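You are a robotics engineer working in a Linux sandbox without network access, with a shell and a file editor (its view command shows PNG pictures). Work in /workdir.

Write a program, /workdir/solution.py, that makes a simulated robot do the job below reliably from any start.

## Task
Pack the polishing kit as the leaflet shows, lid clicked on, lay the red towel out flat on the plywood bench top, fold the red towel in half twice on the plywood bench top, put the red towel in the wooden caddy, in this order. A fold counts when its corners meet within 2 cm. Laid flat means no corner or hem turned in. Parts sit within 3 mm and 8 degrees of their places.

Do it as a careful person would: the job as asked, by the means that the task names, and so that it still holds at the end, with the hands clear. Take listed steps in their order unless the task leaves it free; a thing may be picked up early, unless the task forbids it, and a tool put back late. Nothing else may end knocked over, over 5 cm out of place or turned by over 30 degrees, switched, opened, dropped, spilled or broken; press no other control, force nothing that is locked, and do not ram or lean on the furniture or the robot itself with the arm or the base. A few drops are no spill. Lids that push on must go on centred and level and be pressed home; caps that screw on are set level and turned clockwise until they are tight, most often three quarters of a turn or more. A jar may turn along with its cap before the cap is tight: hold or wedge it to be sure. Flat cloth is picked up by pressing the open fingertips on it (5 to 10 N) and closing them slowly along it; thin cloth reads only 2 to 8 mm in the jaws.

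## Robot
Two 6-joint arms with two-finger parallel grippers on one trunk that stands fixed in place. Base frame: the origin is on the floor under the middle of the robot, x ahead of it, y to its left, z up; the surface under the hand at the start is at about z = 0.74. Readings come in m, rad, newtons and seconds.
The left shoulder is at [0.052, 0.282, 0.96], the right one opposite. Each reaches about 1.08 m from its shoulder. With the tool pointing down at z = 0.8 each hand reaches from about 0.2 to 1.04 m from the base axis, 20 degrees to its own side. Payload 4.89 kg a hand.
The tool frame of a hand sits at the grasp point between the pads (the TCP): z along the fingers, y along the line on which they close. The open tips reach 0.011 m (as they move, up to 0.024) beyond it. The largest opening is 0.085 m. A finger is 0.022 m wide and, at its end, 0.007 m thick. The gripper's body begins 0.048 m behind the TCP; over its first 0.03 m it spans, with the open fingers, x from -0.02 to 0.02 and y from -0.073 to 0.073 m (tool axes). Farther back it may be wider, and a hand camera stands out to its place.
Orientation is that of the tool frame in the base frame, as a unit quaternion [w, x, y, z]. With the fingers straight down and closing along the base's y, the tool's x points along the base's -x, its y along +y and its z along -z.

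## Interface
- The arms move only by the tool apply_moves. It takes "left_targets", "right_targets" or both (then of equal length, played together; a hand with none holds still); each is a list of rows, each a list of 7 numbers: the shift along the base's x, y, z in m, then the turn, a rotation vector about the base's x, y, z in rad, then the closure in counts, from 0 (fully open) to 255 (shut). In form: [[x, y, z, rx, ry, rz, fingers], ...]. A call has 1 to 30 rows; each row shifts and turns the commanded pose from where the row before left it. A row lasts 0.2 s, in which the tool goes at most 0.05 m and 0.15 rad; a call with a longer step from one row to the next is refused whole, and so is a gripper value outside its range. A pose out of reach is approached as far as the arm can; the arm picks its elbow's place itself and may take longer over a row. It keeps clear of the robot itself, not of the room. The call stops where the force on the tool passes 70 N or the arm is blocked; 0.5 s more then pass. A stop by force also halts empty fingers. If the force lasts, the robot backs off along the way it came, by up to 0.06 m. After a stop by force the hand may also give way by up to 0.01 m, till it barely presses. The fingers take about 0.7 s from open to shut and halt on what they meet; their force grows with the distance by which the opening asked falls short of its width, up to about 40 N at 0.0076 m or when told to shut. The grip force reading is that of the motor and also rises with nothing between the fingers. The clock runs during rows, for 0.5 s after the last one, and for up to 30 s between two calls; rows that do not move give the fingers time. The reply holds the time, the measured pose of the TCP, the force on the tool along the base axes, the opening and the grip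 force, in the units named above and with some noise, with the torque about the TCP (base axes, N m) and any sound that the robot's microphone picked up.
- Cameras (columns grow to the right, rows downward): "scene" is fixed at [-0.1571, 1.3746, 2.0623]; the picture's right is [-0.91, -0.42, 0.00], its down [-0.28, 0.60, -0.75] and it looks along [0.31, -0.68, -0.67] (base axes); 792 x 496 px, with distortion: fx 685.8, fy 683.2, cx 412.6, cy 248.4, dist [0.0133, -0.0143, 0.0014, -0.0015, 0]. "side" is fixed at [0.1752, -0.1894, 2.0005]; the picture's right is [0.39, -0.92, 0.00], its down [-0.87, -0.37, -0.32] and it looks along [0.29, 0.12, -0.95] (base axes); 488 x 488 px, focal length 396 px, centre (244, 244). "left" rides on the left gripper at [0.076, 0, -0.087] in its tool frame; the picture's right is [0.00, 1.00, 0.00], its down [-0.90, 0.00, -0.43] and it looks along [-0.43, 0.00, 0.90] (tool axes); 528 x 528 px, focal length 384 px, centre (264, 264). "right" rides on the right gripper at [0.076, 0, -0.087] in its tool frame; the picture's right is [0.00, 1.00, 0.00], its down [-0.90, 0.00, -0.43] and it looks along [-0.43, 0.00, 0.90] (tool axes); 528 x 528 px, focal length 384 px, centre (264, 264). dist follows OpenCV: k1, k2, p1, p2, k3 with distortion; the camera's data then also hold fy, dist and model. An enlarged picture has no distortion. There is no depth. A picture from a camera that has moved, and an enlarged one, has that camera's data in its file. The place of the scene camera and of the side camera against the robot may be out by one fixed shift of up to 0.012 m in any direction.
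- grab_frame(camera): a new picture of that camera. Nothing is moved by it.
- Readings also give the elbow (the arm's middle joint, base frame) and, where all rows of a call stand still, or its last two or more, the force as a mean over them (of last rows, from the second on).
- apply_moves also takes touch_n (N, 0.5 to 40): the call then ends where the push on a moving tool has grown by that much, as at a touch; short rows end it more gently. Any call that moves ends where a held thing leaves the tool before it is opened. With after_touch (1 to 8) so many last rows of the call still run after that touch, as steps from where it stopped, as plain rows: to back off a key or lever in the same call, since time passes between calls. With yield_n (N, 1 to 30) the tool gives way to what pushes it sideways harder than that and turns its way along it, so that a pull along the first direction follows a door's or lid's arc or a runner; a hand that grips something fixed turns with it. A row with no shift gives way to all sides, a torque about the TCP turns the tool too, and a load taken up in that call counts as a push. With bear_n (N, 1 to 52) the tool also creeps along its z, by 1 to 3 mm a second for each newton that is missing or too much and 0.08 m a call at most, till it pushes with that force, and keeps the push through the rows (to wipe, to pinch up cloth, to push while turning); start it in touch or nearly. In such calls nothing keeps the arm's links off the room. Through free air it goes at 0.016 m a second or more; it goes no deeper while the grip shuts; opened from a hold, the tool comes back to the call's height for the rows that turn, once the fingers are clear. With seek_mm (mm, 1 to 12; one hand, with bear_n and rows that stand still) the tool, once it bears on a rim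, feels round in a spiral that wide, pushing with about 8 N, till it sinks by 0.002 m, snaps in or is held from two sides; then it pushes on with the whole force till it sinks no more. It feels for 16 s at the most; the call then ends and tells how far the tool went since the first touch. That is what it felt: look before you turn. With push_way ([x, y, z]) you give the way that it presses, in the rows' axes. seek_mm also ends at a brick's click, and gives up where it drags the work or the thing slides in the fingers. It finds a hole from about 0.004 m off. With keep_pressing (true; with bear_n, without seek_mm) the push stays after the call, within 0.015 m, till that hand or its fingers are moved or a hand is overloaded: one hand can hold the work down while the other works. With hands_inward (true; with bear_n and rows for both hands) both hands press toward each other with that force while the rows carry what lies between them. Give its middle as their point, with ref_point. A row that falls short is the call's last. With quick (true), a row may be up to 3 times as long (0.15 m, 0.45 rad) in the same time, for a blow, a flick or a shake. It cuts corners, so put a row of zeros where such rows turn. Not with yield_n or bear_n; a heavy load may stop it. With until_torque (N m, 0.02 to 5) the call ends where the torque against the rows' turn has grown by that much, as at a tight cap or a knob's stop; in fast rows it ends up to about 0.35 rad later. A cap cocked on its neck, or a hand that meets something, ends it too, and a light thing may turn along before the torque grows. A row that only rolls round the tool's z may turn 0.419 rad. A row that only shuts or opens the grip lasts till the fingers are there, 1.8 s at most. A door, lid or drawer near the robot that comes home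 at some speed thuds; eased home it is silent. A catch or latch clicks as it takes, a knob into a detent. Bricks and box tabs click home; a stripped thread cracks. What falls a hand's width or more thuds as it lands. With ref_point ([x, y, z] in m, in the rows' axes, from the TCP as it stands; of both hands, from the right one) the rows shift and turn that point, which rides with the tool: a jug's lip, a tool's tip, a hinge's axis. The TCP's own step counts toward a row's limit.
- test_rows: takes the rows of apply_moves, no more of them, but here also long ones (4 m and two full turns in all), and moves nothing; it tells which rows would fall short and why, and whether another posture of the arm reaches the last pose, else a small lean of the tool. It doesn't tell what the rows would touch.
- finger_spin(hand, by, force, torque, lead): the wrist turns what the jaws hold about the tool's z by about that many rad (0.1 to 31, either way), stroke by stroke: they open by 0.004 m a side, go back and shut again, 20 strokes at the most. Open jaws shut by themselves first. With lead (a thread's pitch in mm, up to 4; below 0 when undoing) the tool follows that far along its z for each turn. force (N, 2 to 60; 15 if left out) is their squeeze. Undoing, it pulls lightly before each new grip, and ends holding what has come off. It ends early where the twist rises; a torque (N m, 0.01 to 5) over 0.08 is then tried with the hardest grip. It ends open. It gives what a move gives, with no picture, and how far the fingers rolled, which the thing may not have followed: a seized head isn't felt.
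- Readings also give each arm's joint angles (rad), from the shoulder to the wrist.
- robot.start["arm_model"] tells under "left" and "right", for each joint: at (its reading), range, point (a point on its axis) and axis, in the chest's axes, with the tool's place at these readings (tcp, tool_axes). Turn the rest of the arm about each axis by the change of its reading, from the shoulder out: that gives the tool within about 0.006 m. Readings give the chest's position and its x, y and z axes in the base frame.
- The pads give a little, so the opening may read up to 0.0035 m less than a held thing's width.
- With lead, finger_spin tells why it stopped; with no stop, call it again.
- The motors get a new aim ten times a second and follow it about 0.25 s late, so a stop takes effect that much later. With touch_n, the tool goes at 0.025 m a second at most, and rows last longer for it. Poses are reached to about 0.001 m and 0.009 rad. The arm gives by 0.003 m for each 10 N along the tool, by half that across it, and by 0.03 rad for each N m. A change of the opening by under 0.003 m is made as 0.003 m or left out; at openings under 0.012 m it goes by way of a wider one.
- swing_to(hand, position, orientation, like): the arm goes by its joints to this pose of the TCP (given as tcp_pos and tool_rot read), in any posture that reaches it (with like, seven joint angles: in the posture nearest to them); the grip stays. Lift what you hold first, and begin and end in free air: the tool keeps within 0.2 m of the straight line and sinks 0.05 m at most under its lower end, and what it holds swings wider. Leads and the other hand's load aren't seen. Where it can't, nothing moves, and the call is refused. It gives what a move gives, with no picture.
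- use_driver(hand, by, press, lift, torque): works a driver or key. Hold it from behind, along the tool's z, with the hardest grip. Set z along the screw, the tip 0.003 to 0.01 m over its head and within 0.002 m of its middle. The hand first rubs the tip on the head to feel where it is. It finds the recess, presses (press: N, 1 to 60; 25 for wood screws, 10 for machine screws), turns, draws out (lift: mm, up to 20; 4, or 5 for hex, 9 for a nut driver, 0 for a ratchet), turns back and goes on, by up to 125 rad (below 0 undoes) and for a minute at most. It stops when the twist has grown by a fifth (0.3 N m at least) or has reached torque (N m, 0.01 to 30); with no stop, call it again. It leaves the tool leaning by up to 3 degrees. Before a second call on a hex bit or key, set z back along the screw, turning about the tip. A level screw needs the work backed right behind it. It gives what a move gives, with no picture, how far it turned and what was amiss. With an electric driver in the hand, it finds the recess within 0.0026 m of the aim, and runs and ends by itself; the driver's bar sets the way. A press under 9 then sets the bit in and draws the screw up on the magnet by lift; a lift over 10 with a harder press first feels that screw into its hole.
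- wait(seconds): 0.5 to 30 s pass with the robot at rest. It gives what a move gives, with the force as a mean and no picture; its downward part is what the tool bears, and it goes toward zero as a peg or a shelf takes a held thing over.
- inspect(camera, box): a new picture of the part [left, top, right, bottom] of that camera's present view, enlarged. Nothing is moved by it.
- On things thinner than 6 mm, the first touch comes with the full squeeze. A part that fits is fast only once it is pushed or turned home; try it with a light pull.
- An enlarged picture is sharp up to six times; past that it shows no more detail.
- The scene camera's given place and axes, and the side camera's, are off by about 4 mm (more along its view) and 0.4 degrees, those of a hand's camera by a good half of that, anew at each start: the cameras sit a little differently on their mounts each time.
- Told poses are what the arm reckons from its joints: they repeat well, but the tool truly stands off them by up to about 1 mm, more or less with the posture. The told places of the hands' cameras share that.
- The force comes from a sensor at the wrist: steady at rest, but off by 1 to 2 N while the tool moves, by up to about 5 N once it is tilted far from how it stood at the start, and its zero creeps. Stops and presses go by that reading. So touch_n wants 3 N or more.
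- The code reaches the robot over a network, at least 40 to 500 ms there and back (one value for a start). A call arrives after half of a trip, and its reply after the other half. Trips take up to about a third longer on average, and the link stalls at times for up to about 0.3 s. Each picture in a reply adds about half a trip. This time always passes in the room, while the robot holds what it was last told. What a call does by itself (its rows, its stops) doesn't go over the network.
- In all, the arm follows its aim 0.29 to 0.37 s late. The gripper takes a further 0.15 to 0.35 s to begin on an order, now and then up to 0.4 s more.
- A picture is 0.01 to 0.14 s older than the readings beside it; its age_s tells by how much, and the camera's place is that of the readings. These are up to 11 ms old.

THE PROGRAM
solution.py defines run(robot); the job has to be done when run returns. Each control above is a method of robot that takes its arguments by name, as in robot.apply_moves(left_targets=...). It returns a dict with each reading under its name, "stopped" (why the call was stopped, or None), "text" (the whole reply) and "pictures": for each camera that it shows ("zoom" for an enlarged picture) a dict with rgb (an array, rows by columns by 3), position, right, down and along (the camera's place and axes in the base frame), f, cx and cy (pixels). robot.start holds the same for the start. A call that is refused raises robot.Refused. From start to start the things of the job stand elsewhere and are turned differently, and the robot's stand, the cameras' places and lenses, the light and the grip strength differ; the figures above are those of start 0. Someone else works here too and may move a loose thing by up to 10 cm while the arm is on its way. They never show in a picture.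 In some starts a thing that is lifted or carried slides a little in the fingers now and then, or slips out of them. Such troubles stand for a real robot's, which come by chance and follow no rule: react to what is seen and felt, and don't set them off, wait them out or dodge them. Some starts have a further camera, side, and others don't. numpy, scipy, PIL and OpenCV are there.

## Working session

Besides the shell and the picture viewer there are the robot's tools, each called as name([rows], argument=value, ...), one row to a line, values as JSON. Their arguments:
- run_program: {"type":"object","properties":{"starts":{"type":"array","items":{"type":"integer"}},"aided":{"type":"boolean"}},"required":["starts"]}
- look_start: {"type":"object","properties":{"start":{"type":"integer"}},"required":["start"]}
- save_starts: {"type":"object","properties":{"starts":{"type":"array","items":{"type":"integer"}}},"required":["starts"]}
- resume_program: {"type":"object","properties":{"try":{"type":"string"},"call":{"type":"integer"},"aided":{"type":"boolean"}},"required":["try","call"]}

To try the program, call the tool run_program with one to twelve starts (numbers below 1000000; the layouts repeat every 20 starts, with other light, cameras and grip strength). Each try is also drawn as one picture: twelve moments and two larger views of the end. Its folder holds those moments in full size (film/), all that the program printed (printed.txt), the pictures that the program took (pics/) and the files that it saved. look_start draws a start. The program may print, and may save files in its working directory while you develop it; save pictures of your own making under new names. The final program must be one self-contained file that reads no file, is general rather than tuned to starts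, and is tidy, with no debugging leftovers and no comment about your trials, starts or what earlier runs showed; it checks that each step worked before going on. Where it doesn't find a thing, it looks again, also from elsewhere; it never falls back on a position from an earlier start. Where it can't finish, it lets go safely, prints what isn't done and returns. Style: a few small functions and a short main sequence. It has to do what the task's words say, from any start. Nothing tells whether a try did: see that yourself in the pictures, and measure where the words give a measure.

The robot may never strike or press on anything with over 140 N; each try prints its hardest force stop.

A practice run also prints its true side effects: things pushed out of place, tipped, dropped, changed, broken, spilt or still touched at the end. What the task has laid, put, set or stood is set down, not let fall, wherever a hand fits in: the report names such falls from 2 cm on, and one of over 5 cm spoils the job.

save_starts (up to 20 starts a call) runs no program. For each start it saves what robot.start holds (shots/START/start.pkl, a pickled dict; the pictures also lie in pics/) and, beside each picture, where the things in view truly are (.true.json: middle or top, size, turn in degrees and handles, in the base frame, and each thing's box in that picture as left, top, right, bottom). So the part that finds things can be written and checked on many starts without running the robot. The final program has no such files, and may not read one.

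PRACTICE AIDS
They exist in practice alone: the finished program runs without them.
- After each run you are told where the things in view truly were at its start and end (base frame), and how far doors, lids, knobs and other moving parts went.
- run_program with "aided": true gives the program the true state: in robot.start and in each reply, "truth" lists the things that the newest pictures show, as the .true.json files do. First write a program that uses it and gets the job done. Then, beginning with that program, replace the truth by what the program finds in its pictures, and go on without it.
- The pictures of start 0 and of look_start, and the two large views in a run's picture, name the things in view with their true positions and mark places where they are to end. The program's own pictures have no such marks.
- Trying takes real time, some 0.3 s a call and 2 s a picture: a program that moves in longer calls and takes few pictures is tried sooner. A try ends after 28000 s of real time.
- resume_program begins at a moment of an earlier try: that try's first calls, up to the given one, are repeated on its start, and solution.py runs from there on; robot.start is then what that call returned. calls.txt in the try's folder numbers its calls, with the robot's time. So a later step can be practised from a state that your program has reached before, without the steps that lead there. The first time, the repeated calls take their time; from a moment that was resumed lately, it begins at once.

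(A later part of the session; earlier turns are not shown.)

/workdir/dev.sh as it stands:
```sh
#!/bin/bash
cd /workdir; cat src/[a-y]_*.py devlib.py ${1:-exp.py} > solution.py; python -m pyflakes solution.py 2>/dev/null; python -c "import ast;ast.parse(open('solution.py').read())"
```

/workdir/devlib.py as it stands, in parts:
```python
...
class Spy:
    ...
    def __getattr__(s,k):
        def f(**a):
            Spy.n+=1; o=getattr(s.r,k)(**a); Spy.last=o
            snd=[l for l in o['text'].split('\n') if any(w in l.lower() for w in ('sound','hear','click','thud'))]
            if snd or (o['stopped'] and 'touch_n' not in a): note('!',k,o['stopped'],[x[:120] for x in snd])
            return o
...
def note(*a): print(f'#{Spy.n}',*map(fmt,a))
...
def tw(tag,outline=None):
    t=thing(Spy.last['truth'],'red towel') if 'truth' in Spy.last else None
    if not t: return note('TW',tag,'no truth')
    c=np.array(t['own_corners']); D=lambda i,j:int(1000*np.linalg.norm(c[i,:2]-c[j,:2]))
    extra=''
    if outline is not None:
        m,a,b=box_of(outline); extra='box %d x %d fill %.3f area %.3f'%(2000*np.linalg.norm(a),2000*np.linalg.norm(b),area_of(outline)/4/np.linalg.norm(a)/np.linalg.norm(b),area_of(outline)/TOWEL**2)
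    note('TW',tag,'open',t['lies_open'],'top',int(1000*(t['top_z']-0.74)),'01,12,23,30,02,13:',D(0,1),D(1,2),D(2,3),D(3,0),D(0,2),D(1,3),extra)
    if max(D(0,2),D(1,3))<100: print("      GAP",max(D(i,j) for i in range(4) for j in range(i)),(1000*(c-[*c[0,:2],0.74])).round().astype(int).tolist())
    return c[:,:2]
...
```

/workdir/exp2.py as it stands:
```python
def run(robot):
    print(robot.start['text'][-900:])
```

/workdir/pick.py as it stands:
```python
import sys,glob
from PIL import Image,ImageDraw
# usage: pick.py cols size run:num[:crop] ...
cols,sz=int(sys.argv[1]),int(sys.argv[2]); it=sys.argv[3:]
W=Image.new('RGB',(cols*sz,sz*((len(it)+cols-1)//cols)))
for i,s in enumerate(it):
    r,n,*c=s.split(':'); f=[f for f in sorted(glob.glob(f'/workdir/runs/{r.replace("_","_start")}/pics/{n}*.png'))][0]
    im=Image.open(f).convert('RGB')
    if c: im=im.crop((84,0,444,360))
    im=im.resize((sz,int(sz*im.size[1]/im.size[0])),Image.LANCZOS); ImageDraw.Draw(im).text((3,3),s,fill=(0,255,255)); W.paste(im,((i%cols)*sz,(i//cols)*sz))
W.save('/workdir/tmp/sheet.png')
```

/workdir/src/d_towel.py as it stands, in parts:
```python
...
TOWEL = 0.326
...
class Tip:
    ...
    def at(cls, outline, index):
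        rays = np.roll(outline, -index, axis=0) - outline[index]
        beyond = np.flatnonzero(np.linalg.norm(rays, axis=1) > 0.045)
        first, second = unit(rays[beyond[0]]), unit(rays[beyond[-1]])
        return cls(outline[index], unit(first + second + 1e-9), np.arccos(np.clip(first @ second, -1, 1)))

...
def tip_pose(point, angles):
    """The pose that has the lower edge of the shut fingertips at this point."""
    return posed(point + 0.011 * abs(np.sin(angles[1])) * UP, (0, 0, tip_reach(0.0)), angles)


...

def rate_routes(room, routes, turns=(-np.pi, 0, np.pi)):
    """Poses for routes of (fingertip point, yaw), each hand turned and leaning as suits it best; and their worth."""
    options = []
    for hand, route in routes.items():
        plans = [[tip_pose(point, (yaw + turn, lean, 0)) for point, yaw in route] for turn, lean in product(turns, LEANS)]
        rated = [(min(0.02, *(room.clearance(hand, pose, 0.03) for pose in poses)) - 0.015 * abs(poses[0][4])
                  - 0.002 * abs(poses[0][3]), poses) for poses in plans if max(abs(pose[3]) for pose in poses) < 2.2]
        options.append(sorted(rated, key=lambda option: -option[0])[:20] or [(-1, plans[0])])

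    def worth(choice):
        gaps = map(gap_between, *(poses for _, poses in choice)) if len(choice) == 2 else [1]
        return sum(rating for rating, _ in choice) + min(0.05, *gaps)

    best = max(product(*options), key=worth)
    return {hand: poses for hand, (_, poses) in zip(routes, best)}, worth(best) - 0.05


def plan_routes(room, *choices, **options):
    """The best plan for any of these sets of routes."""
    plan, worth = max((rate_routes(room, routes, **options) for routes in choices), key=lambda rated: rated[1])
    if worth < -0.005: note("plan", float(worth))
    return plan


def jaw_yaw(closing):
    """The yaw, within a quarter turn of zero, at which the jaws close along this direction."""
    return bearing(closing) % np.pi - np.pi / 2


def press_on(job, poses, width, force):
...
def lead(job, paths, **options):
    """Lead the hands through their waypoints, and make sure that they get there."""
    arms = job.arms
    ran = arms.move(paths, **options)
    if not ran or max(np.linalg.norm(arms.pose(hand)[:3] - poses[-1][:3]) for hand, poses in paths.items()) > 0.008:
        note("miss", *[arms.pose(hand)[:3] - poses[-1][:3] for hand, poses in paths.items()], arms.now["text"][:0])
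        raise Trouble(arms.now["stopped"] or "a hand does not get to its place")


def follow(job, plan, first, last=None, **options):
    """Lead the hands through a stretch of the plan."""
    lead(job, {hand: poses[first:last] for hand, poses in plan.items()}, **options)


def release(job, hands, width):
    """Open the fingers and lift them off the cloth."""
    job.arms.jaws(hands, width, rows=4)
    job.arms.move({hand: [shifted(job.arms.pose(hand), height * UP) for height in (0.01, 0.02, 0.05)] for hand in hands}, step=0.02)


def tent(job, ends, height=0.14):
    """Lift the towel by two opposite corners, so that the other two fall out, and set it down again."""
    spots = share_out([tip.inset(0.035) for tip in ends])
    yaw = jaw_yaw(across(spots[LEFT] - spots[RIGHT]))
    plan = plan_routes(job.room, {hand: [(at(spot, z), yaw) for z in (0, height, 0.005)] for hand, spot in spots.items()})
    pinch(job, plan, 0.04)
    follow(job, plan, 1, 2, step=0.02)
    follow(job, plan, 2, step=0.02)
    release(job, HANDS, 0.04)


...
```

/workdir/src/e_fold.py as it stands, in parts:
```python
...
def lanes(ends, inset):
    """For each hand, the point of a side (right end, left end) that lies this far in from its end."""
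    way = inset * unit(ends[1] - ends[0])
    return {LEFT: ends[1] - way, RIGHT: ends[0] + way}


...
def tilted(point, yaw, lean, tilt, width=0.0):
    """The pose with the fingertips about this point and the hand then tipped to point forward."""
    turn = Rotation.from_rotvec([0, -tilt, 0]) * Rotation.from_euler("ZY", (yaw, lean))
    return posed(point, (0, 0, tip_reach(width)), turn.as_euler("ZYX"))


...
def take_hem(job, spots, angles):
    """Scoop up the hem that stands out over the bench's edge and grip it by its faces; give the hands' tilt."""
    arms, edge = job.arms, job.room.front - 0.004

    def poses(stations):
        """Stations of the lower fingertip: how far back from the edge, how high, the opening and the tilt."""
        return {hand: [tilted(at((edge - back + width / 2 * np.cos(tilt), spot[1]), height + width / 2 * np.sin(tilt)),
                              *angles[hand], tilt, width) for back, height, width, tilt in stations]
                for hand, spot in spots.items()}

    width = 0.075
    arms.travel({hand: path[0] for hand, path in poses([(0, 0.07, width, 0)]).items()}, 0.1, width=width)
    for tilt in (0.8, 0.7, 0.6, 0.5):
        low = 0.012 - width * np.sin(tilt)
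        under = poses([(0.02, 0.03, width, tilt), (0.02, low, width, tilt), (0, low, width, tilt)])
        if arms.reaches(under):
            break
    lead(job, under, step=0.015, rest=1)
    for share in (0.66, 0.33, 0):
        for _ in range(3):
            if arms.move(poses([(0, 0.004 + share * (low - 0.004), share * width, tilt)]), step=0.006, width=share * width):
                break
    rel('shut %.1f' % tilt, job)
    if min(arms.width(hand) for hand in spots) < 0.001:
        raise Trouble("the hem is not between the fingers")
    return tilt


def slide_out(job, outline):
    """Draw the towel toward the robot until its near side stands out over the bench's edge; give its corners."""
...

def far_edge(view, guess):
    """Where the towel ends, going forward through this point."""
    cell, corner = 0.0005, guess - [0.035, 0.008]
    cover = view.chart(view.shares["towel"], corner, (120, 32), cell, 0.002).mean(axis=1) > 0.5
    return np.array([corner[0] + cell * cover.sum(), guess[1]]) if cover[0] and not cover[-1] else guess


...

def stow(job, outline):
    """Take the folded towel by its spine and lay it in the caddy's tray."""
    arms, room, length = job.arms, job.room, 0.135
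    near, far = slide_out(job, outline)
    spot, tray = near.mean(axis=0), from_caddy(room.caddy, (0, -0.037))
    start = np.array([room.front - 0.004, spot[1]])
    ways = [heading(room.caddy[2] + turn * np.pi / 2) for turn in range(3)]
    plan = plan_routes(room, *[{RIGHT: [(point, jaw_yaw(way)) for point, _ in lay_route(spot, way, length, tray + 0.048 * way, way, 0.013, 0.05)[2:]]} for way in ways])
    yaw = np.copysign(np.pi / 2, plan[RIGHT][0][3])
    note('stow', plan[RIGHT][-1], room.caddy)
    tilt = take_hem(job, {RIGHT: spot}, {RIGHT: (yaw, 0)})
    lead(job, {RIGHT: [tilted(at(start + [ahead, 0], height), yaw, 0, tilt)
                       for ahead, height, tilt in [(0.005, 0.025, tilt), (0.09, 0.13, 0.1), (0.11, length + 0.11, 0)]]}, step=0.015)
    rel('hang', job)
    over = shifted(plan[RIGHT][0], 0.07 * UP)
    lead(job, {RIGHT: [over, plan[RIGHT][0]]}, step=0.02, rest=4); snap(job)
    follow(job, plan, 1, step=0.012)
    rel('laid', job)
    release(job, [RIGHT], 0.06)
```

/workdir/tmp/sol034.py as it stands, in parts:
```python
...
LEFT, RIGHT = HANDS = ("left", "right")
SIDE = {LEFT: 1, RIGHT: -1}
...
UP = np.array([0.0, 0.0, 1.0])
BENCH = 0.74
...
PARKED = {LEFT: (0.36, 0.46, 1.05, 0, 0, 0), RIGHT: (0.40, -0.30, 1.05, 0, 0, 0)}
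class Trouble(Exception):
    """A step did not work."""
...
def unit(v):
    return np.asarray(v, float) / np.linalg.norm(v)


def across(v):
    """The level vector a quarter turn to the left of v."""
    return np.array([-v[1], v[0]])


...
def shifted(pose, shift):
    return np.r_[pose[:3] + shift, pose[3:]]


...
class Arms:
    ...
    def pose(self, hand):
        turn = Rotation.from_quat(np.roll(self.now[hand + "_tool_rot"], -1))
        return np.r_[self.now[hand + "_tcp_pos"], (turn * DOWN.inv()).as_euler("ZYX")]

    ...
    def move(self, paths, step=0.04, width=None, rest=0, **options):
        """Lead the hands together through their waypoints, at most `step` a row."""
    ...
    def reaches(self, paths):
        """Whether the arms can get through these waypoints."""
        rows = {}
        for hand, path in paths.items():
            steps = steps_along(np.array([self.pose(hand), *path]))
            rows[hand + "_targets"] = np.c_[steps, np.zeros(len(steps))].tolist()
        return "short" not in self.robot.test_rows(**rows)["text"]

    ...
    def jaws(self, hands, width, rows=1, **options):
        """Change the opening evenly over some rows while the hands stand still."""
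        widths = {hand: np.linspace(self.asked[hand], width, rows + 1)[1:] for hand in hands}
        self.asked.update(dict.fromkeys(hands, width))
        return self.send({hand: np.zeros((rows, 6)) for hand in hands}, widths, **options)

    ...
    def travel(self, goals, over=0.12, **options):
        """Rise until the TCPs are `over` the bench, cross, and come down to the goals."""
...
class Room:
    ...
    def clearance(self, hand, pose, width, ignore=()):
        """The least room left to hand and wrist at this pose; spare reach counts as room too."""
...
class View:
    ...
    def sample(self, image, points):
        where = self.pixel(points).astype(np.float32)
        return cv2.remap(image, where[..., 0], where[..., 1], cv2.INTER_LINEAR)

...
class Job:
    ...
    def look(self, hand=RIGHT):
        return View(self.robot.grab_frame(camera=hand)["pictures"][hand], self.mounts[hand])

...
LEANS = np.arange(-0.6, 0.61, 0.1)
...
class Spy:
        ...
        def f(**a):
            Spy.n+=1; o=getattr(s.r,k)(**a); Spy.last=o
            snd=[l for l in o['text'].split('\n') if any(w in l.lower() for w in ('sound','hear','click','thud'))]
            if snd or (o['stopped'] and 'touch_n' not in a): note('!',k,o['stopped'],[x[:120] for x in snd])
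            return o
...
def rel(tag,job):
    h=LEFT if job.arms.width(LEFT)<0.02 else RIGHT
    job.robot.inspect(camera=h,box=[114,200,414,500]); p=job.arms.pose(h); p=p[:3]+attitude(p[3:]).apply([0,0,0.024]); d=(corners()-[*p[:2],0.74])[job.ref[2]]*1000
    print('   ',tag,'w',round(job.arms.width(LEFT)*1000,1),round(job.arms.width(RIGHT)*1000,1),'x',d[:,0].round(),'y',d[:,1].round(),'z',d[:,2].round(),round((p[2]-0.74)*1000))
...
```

View /workdir/tmp/sheet.png

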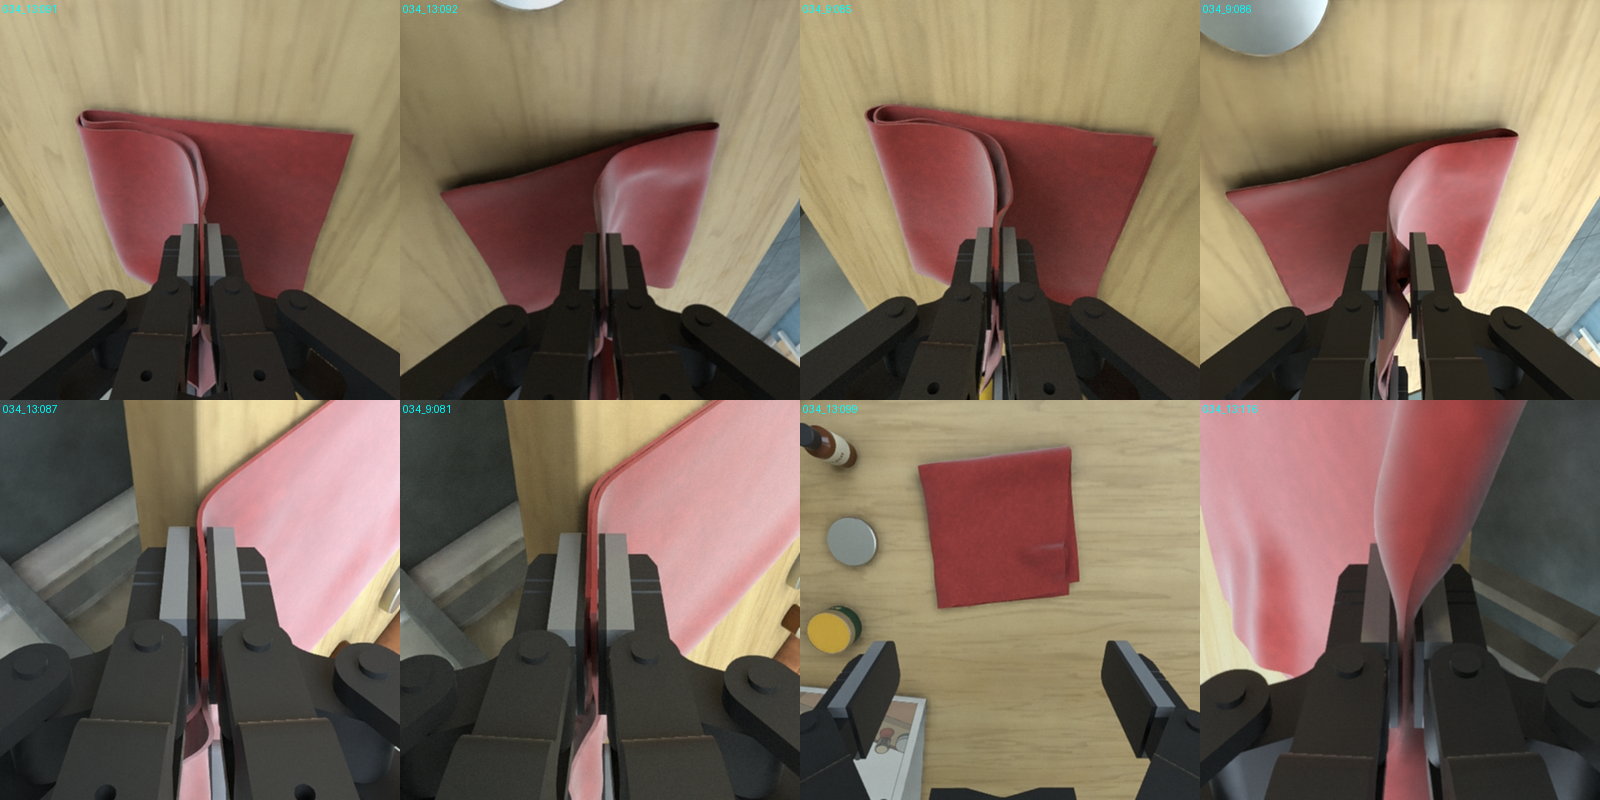

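```bash
cd /workdir
python - <<'E'
s=open('src/d_towel.py').read()
old=s[s.index('def rate_routes('):s.index('def jaw_yaw(')]
new='''def rate_routes(room, routes, turns=(-np.pi, 0, np.pi)):
    """Ways (worth, poses by hand) of following routes of (fingertip point, yaw), with the hands turned and leaning."""
    options = []
    for hand, route in routes.items():
        plans = [[tip_pose(point, (yaw + turn, lean, 0)) for point, yaw in route] for turn, lean in product(turns, LEANS)]
        rated = [(min(0.02, *(room.clearance(hand, pose, 0.03) for pose in poses)) - 0.015 * abs(poses[0][4])
                  - 0.002 * abs(poses[0][3]), poses) for poses in plans if max(abs(pose[3]) for pose in poses) < 2.2]
        options.append(sorted(rated, key=lambda option: -option[0])[:20])
    for choice in product(*options):
        ratings, paths = zip(*choice)
        gaps = map(gap_between, *paths) if len(paths) == 2 else [1]
        yield sum(ratings) + min(0.05, *gaps) - 0.05, dict(zip(routes, paths))


def plan_routes(job, *choices, **options):
    """The best plan for any of these sets of routes that the arms can follow."""
    refused = []
    for worth, plan in sorted((way for routes in choices for way in rate_routes(job.room, routes, **options)),
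                              key=lambda way: -way[0]):
        angles = np.array([poses[0][3:] for poses in plan.values()])
        if worth > -0.04 and all(np.abs(angles - other).max() > 0.15 for other in refused):
            if job.arms.reaches({hand: [shifted(poses[0], 0.12 * UP), *poses] for hand, poses in plan.items()}):
                if refused or worth < -0.005: note("plan", float(worth), len(refused))
                return plan
            refused.append(angles)
    raise Trouble("the towel lies out of reach")


'''
s=s.replace(old,new).replace('plan_routes(job.room,','plan_routes(job,')
s=s.replace('''arms.now["text"][:0])''','''[l[:130] for l in arms.now["text"].splitlines() if "short" in l])''')
open('src/d_towel.py','w').write(s)
s=open('src/e_fold.py').read()
old=s[s.index('    for share in (0.66, 0.33, 0):'):s.index("    rel('shut %.1f'")]
s=s.replace(old,'''    for height, opening in [(-0.01, 0.055), (0.004, 0.03), (0.004, 0.012), (0.004, 0)]:
        for _ in range(3):
            if arms.move(poses([(0, height, opening, tilt)]), step=0.006, width=opening):
                break
''').replace("low = 0.012 - width * np.sin(tilt)","low = 0.02 - width * np.sin(tilt)").replace("width = 0.075","width = 0.08")
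old=s[s.index('def far_edge('):s.index('def stow(')]
new='''def cloth_ends(view, inside, way):
    """Where the towel ends on the way from a point inside it."""
    points = inside + np.arange(0, 0.08, 0.0005)[:, None, None] * way + np.linspace(-0.005, 0.005, 11)[:, None] * across(way)
    cover = view.sample(view.shares["towel"], np.dstack([points, np.full(points.shape[:2], BENCH + 0.003)])).mean(axis=1) > 0.5
    if not cover[0] or cover[-1]:
        raise Trouble("the far end of the towel is not where it was")
    return inside + 0.0005 * cover.sum() * way


def fold_again(job, outline):
    """Carry the near end of the folded towel over onto the far one."""
    arms, room, (ahead, left) = job.arms, job.room, np.eye(2)
    near, far = slide_out(job, outline)
    starts = {hand: np.array([room.front - 0.004, spot[1]]) for hand, spot in lanes(near, 0.02).items()}
    goals = lanes(far - 0.007 * ahead, 0.02)
    angles = {hand: (-SIDE[hand] * np.pi / 2, -0.3) for hand in HANDS}
    tilt = take_hem(job, starts, angles)
    back = next((tilt for tilt in (-0.3, -0.15) if all(
        room.clearance(hand, tilted(at(goals[hand] - 0.04 * ahead, 0.012), *angles[hand], tilt), 0.02) > 0 for hand in HANDS)), 0)

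    def arc(stations):
        """Stations of the fingertips: share of the way, share of the greatest height, and tilt."""
        paths = {}
        for hand, start in starts.items():
            held = TOWEL - np.linalg.norm(goals[hand] - start)
            way, top = goals[hand] - (held + 0.009) * ahead - start, TOWEL / 2 - held - 0.028
            paths[hand] = [tilted(at(start + share * way, 0.014 + height * top), *angles[hand], tilt)
                           for share, height, tilt in stations]
        return paths

    lead(job, arc([(0.02, 0.1, tilt), (0.4, 0.92, 0.2), (0.5, 1, 0), (0.6, 0.92, 0), (0.82, 0.42, back)]), step=0.012, rest=2)
    view, before = job.look(LEFT), goals
    ends = [cloth_ends(view, goals[LEFT] - 0.04 * ahead - aside * left, ahead) for aside in (0.01, 0.07)]
    goal = np.array([ends[0][0], cloth_ends(view, ends[0] - 0.02 * (ahead + left), left)[1] - 0.02])
    goals = {LEFT: goal, RIGHT: goal + unit(ends[1] - ends[0]) * (starts[LEFT] - starts[RIGHT])[1]}
    note('far', *[goals[h] - before[h] for h in HANDS])
    lead(job, arc([(0.96, 0.1, back), (1, 0, back)]), step=0.012, rest=1)
    rel('down', job)
    arms.jaws(HANDS, 0.012, rows=2)
    arms.move({hand: [shifted(arms.pose(hand), [0.015, 0, 0.012])] for hand in HANDS}, step=0.006, width=0.04)
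    release(job, HANDS, 0.07)


'''
s=s.replace(old,new).replace("plan_routes(room,","plan_routes(job,")
s=s.replace('''    spot, tray = near.mean''','''    arms.travel({LEFT: PARKED[LEFT]})
    spot, tray = near.mean''')
open('src/e_fold.py','w').write(s)
s=open('devlib.py').read()
s=s.replace("if snd or (o['stopped'] and","if snd or (o.get('stopped') and")
s=s.replace("    if max(D(0,2),D(1,3))<100:","    if tag in('fold1','slid') and D(0,2)>200: o=np.argsort(c[:,0]); print('      pairs',[(1000*np.diff(c[sorted(q,key=lambda i:c[i,2])],axis=0))[0].round().tolist() for q in (o[:2],o[2:])])\n    if max(D(0,2),D(1,3))<100:")
open('devlib.py','w').write(s)
E
./dev.sh
```

```text
(no output)
```

run_program(starts=[5,9,12,13], aided=true)

```text
start 5: the program ran to its end; ended at 240 s after 104 calls; force stops 0; side effects: none; picture: runs/036_start5/film.png
truly, at the start (base frame, m): wooden caddy middle [0.76, -0.482, 0.755], turned 88.0 degrees; wax tin middle [0.897, -0.293, 0.755], turned 105.0 degrees; round waxing brush middle [0.717, -0.243, 0.776], turned -179.0 degrees; phial of polish middle [0.826, -0.1, 0.776], turned -154.0 degrees; carnauba stick middle [0.705, -0.17, 0.765], turned -142.0 degrees; tin lid middle [0.851, -0.202, 0.745], turned -47.0 degrees; red towel middle [0.768, 0.096, 0.744], its own corners [[0.722, 0.077, 0.742], [0.589, -0.05, 0.741], [0.777, 0.136, 0.742], [0.955, 0.231, 0.741]], 68% lying open; plywood bench top top [0.89, -0.135, 0.74], turned -90.0 degrees; wooden caddy top [0.797, -0.483, 0.745], turned 88.0 degrees
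truly, at the end (base frame, m): wooden caddy middle [0.76, -0.482, 0.755], turned 88.0 degrees; wax tin middle [0.897, -0.293, 0.755], turned 105.0 degrees; round waxing brush middle [0.717, -0.243, 0.776], turned -179.0 degrees; phial of polish middle [0.826, -0.1, 0.776], turned -154.0 degrees; carnauba stick middle [0.705, -0.17, 0.765], turned -142.0 degrees; tin lid middle [0.851, -0.202, 0.745], turned -47.0 degrees; red towel middle [0.798, -0.476, 0.753], its own corners [[0.75, -0.388, 0.746], [0.709, -0.432, 0.747], [0.766, -0.394, 0.746], [0.758, -0.389, 0.746]], 22% lying open; plywood bench top top [0.89, -0.135, 0.74], turned -90.0 degrees; wooden caddy top [0.797, -0.483, 0.745], turned 88.0 degrees; leaflet middle [1.088, -0.279, 0.873], turned -89.0 degrees
#38 TW flat open 1.000 top 4 01,12,23,30,02,13: 327 326 329 328 461 466 box 325 x 324 fill 0.962 area 0.955
#49 TW fold1 open 0.510 top 15 01,12,23,30,02,13: 5 328 6 329 331 326 box 329 x 162 fill 0.961 area 0.485
      pairs [[-3.0, 5.0, 2.0], [-2.0, 6.0, 1.0]]
#50 front [1.]
#57 TW slid open 0.510 top 15 01,12,23,30,02,13: 5 327 7 327 330 325 box 329 x 166 fill 0.952 area 0.490
      pairs [[-3.0, 5.0, 1.0], [-3.0, 7.0, 1.0]]
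    shut 0.8 w 2.8 2.4 x [-13. -16. 307. 304.] y [16. 20. 34. 41.] z [18. 23.  1.  2.] 6
#68 far [6.5 0.5] [ 5.6 -5.1]
    down w 2.8 2.8 x [ 3.  4. 33. 31.] y [16. 20. 14. 20.] z [34. 37.  1.  2.] 15
#76 TW fold2 open 0.270 top 15 01,12,23,30,02,13: 7 10 6 2 8 7 box 166 x 164 fill 0.963 area 0.249
      GAP 10 [[0, 0, 3], [-7, -3, 6], [2, -8, 1], [0, -2, 2]]
#83 TW slid open 0.260 top 15 01,12,23,30,02,13: 8 12 6 2 9 8 box 167 x 163 fill 0.966 area 0.249
      GAP 12 [[0, 0, 3], [-8, -3, 6], [3, -9, 1], [0, -3, 2]]
#85 stow [ 0.8  -0.53  0.78 -0.03 -0.    0.  ] [ 0.76 -0.48  1.54]
    shut 0.8 w 85.2 10.8 x [127. 137. 141. 139.] y [89. 92. 84. 90.] z [6. 3. 1. 2.] 5
    hang w 85.2 3.6 x [-24. -15. -25. -19.] y [86. 72. 56. 73.] z [125.  89.  91.  90.] 245
      hang [[-62, -21, 25], [-60, -17, 42], [-49, -19, 26], [-56, -24, 23]]
    laid w 85.2 3.6 x [-85. -47. -30. -38.] y [103. 146. 141. 145.] z [7. 6. 6. 6.] 21
#104 TW tray open 0.220 top 46 01,12,23,30,02,13: 60 68 9 8 17 65 box 176 x 169 fill 0.786 area 0.220
      GAP 68 [[0, 0, 6], [-41, -44, 7], [16, -6, 6], [8, -1, 6]]
[[0.094, 0.013], [0.048, 0.053], [0.088, -0.003], [0.093, 0.005]]

start 9: the program ran to its end; ended at 252 s after 104 calls; force stops 0; side effects: none; picture: runs/036_start9/film.png
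truly, at the start (base frame, m): wooden caddy middle [0.824, -0.503, 0.755], turned 8.0 degrees; wax tin middle [0.898, -0.139, 0.755], turned 18.0 degrees; round waxing brush middle [0.986, -0.274, 0.776], turned -80.0 degrees; phial of polish middle [0.831, -0.218, 0.776], turned -137.0 degrees; carnauba stick middle [0.74, -0.26, 0.765], turned 18.0 degrees; tin lid middle [0.795, -0.093, 0.745], turned -3.0 degrees; red towel middle [0.753, 0.137, 0.744], its own corners [[0.709, 0.117, 0.742], [0.581, -0.015, 0.741], [0.761, 0.179, 0.742], [0.935, 0.28, 0.741]], 68% lying open; plywood bench top top [0.89, -0.085, 0.74], turned -90.0 degrees; wooden caddy top [0.829, -0.54, 0.745], turned 8.0 degrees
truly, at the end (base frame, m): wooden caddy middle [0.824, -0.503, 0.755], turned 8.0 degrees; wax tin middle [0.898, -0.139, 0.755], turned 18.0 degrees; round waxing brush middle [0.986, -0.274, 0.776], turned -80.0 degrees; phial of polish middle [0.831, -0.218, 0.776], turned -137.0 degrees; carnauba stick middle [0.74, -0.26, 0.765], turned 18.0 degrees; tin lid middle [0.795, -0.093, 0.745], turned -3.0 degrees; red towel middle [0.825, -0.552, 0.75], its own corners [[0.719, -0.515, 0.746], [0.797, -0.522, 0.746], [0.718, -0.509, 0.75], [0.715, -0.51, 0.748]], 27% lying open; plywood bench top top [0.89, -0.085, 0.74], turned -90.0 degrees; wooden caddy top [0.829, -0.54, 0.745], turned 8.0 degrees; leaflet middle [1.124, -0.261, 0.873], turned -91.0 degrees
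#38 TW flat open 1.000 top 5 01,12,23,30,02,13: 328 328 327 327 462 464 box 326 x 325 fill 0.964 area 0.963
#49 TW fold1 open 0.530 top 12 01,12,23,30,02,13: 3 328 4 329 329 328 box 331 x 163 fill 0.963 area 0.490
      pairs [[-1.0, 3.0, 2.0], [0.0, 4.0, 2.0]]
#50 front [0.5]
#57 TW slid open 0.510 top 12 01,12,23,30,02,13: 4 326 4 327 327 326 box 333 x 166 fill 0.942 area 0.493
      pairs [[-1.0, 4.0, 3.0], [0.0, 4.0, 2.0]]
    shut 0.8 w 2.3 2.3 x [-13. -13. 307. 307.] y [18. 22.  5.  9.] z [17. 19.  1.  3.] 6
#68 far [4. 5.] [4.1 3.3]
    down w 2.3 2.3 x [ 5.  6. 30. 31.] y [17. 21. 16. 21.] z [30. 30.  1.  3.] 14
#76 TW fold2 open 0.260 top 14 01,12,23,30,02,13: 5 5 5 2 5 6 box 167 x 166 fill 0.961 area 0.252
      GAP 6 [[0, 0, 4], [-3, -4, 8], [2, -5, 1], [2, 0, 3]]
#83 TW slid open 0.250 top 12 01,12,23,30,02,13: 4 6 5 3 5 7 box 168 x 164 fill 0.963 area 0.250
      GAP 7 [[0, 0, 4], [-3, -3, 8], [3, -4, 1], [3, 1, 3]]
#85 stow [ 0.88 -0.53  0.79 -1.43 -0.3   0.  ] [ 0.82 -0.5   0.14]
    shut 0.8 w 85.3 8.3 x [133. 139. 142. 142.] y [84. 86. 82. 86.] z [8. 4. 1. 3.] 4
    hang w 85.3 8.1 x [ 41.   5. -11.  -3.] y [33. 61. 67. 66.] z [105.  90.  96.  93.] 245
      hang [[-12, 28, 31], [20, 46, 32], [-30, 22, 19], [-24, 24, 19]]
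    laid w 85.3 8.1 x [ -79. -156. -160. -161.] y [10. 17. 22. 22.] z [ 6.  6. 10.  8.] 22
#104 TW tray open 0.270 top 35 01,12,23,30,02,13: 78 80 3 6 6 82 box 184 x 172 fill 0.908 area 0.271
      GAP 82 [[0, 0, 6], [78, -7, 6], [-1, 6, 10], [-4, 5, 8]]
[[-0.106, 0.003], [-0.029, -0.015], [-0.106, 0.009], [-0.109, 0.008]]

start 12: the program crashed; ended at 191 s after 74 calls; force stops 0; side effects: shop towel is still touched; picture: runs/036_start12/film.png
truly, at the start (base frame, m): wooden caddy middle [0.763, -0.422, 0.755], turned -11.0 degrees; wax tin middle [0.854, -0.156, 0.755], turned 84.0 degrees; round waxing brush middle [0.613, -0.146, 0.776], turned -63.0 degrees; phial of polish middle [0.722, -0.199, 0.776], turned -74.0 degrees; carnauba stick middle [0.787, -0.037, 0.765], turned 78.0 degrees; tin lid middle [0.703, -0.064, 0.745], turned -180.0 degrees; red towel middle [0.733, 0.164, 0.744], its own corners [[0.695, 0.133, 0.742], [0.604, -0.027, 0.741], [0.73, 0.206, 0.742], [0.874, 0.348, 0.741]], 68% lying open; plywood bench top top [0.84, -0.035, 0.74], turned -90.0 degrees; wooden caddy top [0.756, -0.458, 0.745], turned -11.0 degrees
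truly, at the end (base frame, m): wooden caddy middle [0.763, -0.422, 0.755], turned -11.0 degrees; wax tin middle [0.854, -0.156, 0.755], turned 84.0 degrees; round waxing brush middle [0.613, -0.146, 0.776], turned -63.0 degrees; phial of polish middle [0.722, -0.199, 0.776], turned -74.0 degrees; carnauba stick middle [0.787, -0.037, 0.765], turned 78.0 degrees; tin lid middle [0.703, -0.064, 0.745], turned -180.0 degrees; red towel middle [0.655, 0.132, 0.742], its own corners [[0.492, 0.22, 0.741], [0.492, 0.207, 0.741], [0.822, 0.204, 0.741], [0.821, 0.208, 0.742]], 51% lying open; plywood bench top top [0.84, -0.035, 0.74], turned -90.0 degrees; wooden caddy top [0.756, -0.458, 0.745], turned -11.0 degrees
#46 TW flat open 1.000 top 9 01,12,23,30,02,13: 327 328 328 327 464 463 box 326 x 326 fill 0.963 area 0.965
#48 plan 0.027 1
#58 TW fold1 open 0.510 top 15 01,12,23,30,02,13: 15 330 3 329 330 329 box 329 x 164 fill 0.968 area 0.494
      pairs [[0.0, -15.0, 0.0], [-1.0, 3.0, 1.0]]
#59 front [-1.]
#66 TW slid open 0.510 top 14 01,12,23,30,02,13: 13 330 4 328 329 329 box 335 x 165 fill 0.960 area 0.502
      pairs [[1.0, 13.0, 0.0], [-1.0, 4.0, 1.0]]
    shut 0.8 w 0.0 0.0 x [  7.   7. 337. 336.] y [22.  9.  6. 10.] z [1. 1. 1. 2.] 4
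Traceback (most recent call last):
  File "solution.py", line 1338, in run
    fold_again(job,outline)
    ~~~~~~~~~~^^^^^^^^^^^^^
  File "solution.py", line 1211, in fold_again
    tilt = take_hem(job, starts, angles)
  File "solution.py", line 1180, in take_hem
    raise Trouble("the hem is not between the fingers")
<run_path>.Trouble: the hem is not between the fingers

start 13: the program ran to its end; ended at 244 s after 110 calls; force stops 0; side effects: none; picture: runs/036_start13/film.png
truly, at the start (base frame, m): wooden caddy middle [0.678, -0.313, 0.755], turned -90.0 degrees; wax tin middle [0.824, -0.116, 0.755], turned -46.0 degrees; round waxing brush middle [0.561, -0.14, 0.776], turned -112.0 degrees; phial of polish middle [0.627, -0.086, 0.776], turned 107.0 degrees; carnauba stick middle [0.667, -0.155, 0.765], turned 68.0 degrees; tin lid middle [0.721, -0.086, 0.745], turned 87.0 degrees; red towel middle [0.69, 0.194, 0.744], its own corners [[0.659, 0.155, 0.742], [0.603, -0.02, 0.741], [0.678, 0.234, 0.742], [0.789, 0.402, 0.741]], 68% lying open; plywood bench top top [0.84, -0.035, 0.74], turned -90.0 degrees; wooden caddy top [0.641, -0.313, 0.745], turned -90.0 degrees
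truly, at the end (base frame, m): wooden caddy middle [0.678, -0.313, 0.755], turned -90.0 degrees; wax tin middle [0.824, -0.116, 0.755], turned -46.0 degrees; round waxing brush middle [0.561, -0.14, 0.776], turned -112.0 degrees; phial of polish middle [0.627, -0.086, 0.776], turned 107.0 degrees; carnauba stick middle [0.667, -0.155, 0.765], turned 68.0 degrees; tin lid middle [0.721, -0.086, 0.745], turned 87.0 degrees; red towel middle [0.637, -0.341, 0.76], its own corners [[0.617, -0.378, 0.746], [0.708, -0.392, 0.754], [0.704, -0.396, 0.747], [0.643, -0.321, 0.746]], 23% lying open; plywood bench top top [0.84, -0.035, 0.74], turned -90.0 degrees; wooden caddy top [0.641, -0.313, 0.745], turned -90.0 degrees; leaflet middle [0.997, -0.235, 0.873], turned -97.0 degrees
#43 TW flat open 0.990 top 10 01,12,23,30,02,13: 325 327 328 327 461 464 box 326 x 325 fill 0.956 area 0.955
#54 TW fold1 open 0.500 top 14 01,12,23,30,02,13: 8 329 4 329 328 330 box 328 x 164 fill 0.963 area 0.489
      pairs [[1.0, 8.0, 2.0], [1.0, 4.0, 1.0]]
#55 front [0.5]
#62 TW slid open 0.510 top 14 01,12,23,30,02,13: 8 322 4 323 322 323 box 334 x 166 fill 0.929 area 0.485
      pairs [[0.0, 9.0, 2.0], [1.0, 4.0, 1.0]]
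#66 ! apply_moves stopped in row 5 (right hand): the held thing left the tool; the commanded pose is now the measured one []
    shut 0.8 w 2.4 2.4 x [-17. -18. 303. 304.] y [ 9. 19.  8. 13.] z [20. 23.  1.  2.] 6
#74 far [6.5 5.5] [5.7 4.6]
    down w 2.7 2.4 x [ 6.  7. 32. 31.] y [ 8. 18. 12. 17.] z [36. 36.  1.  2.] 14
#82 TW fold2 open 0.270 top 19 01,12,23,30,02,13: 9 8 5 2 7 9 box 167 x 164 fill 0.977 area 0.252
      GAP 9 [[0, 0, 3], [-6, -7, 8], [2, -7, 1], [2, -2, 2]]
#89 TW slid open 0.270 top 20 01,12,23,30,02,13: 8 8 5 2 7 8 box 168 x 164 fill 0.967 area 0.252
      GAP 8 [[0, 0, 3], [-5, -7, 8], [3, -7, 1], [2, -2, 2]]
#91 stow [ 0.64 -0.26  0.78  0.   -0.    0.  ] [ 0.68 -0.31 -1.57]
    shut 0.8 w 85.2 7.5 x [127. 137. 140. 139.] y [79. 86. 79. 83.] z [8. 3. 1. 2.] 5
    hang w 85.2 7.5 x [ 19.  -9.  11. -51.] y [ 33. -76.  69.   0.] z [103.   1. 100.   1.] 245
      hang [[-23, 43, 6], [54, -15, 39], [61, -10, 27], [6, 98, 8]]
    laid w 85.2 2.4 x [ 67. -23.  64.   3.] y [-124. -113. -129.  -56.] z [15.  6. 10.  6.] 20
#110 TW tray open 0.230 top 69 01,12,23,30,02,13: 92 5 96 62 88 96 box 229 x 152 fill 0.739 area 0.243
      GAP 96 [[0, 0, 6], [91, -14, 14], [87, -18, 7], [26, 57, 6]]
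[[0.065, -0.061], [0.079, 0.03], [0.083, 0.026], [0.008, -0.035]]
```

```bash
cd /workdir; for s in 5 9 13; do ls runs/036_start$s/pics | grep png | tail -6 | tr '\n' ' '; echo; done; ls runs/036_start12/pics | grep png | tail -5 | tr '\n' ' '
python - <<'E'
import glob,subprocess
it=[]
for s in (5,9,13):
    fs=sorted(glob.glob(f'/workdir/runs/036_start{s}/pics/*.png'))[-5:]
    it+=[f"036_{s}:{f.split('/')[-1][:3]}" for f in fs]
fs=sorted(glob.glob(f'/workdir/runs/036_start12/pics/*.png'))[-5:]
it+=[f"036_12:{f.split('/')[-1][:3]}" for f in fs]
subprocess.run(['python','/workdir/pick.py','5','320']+it)
E
```

```text
105_left.png 117_zoom.png 119_zoom.png 123_zoom.png 125_zoom.png 130_right.png 
107_left.png 119_zoom.png 121_zoom.png 125_zoom.png 127_zoom.png 132_right.png 
113_left.png 124_zoom.png 127_zoom.png 130_zoom.png 133_zoom.png 137_right.png 
063_left.png 079_left.png 080_left.png 089_left.png 098_zoom.png 
```

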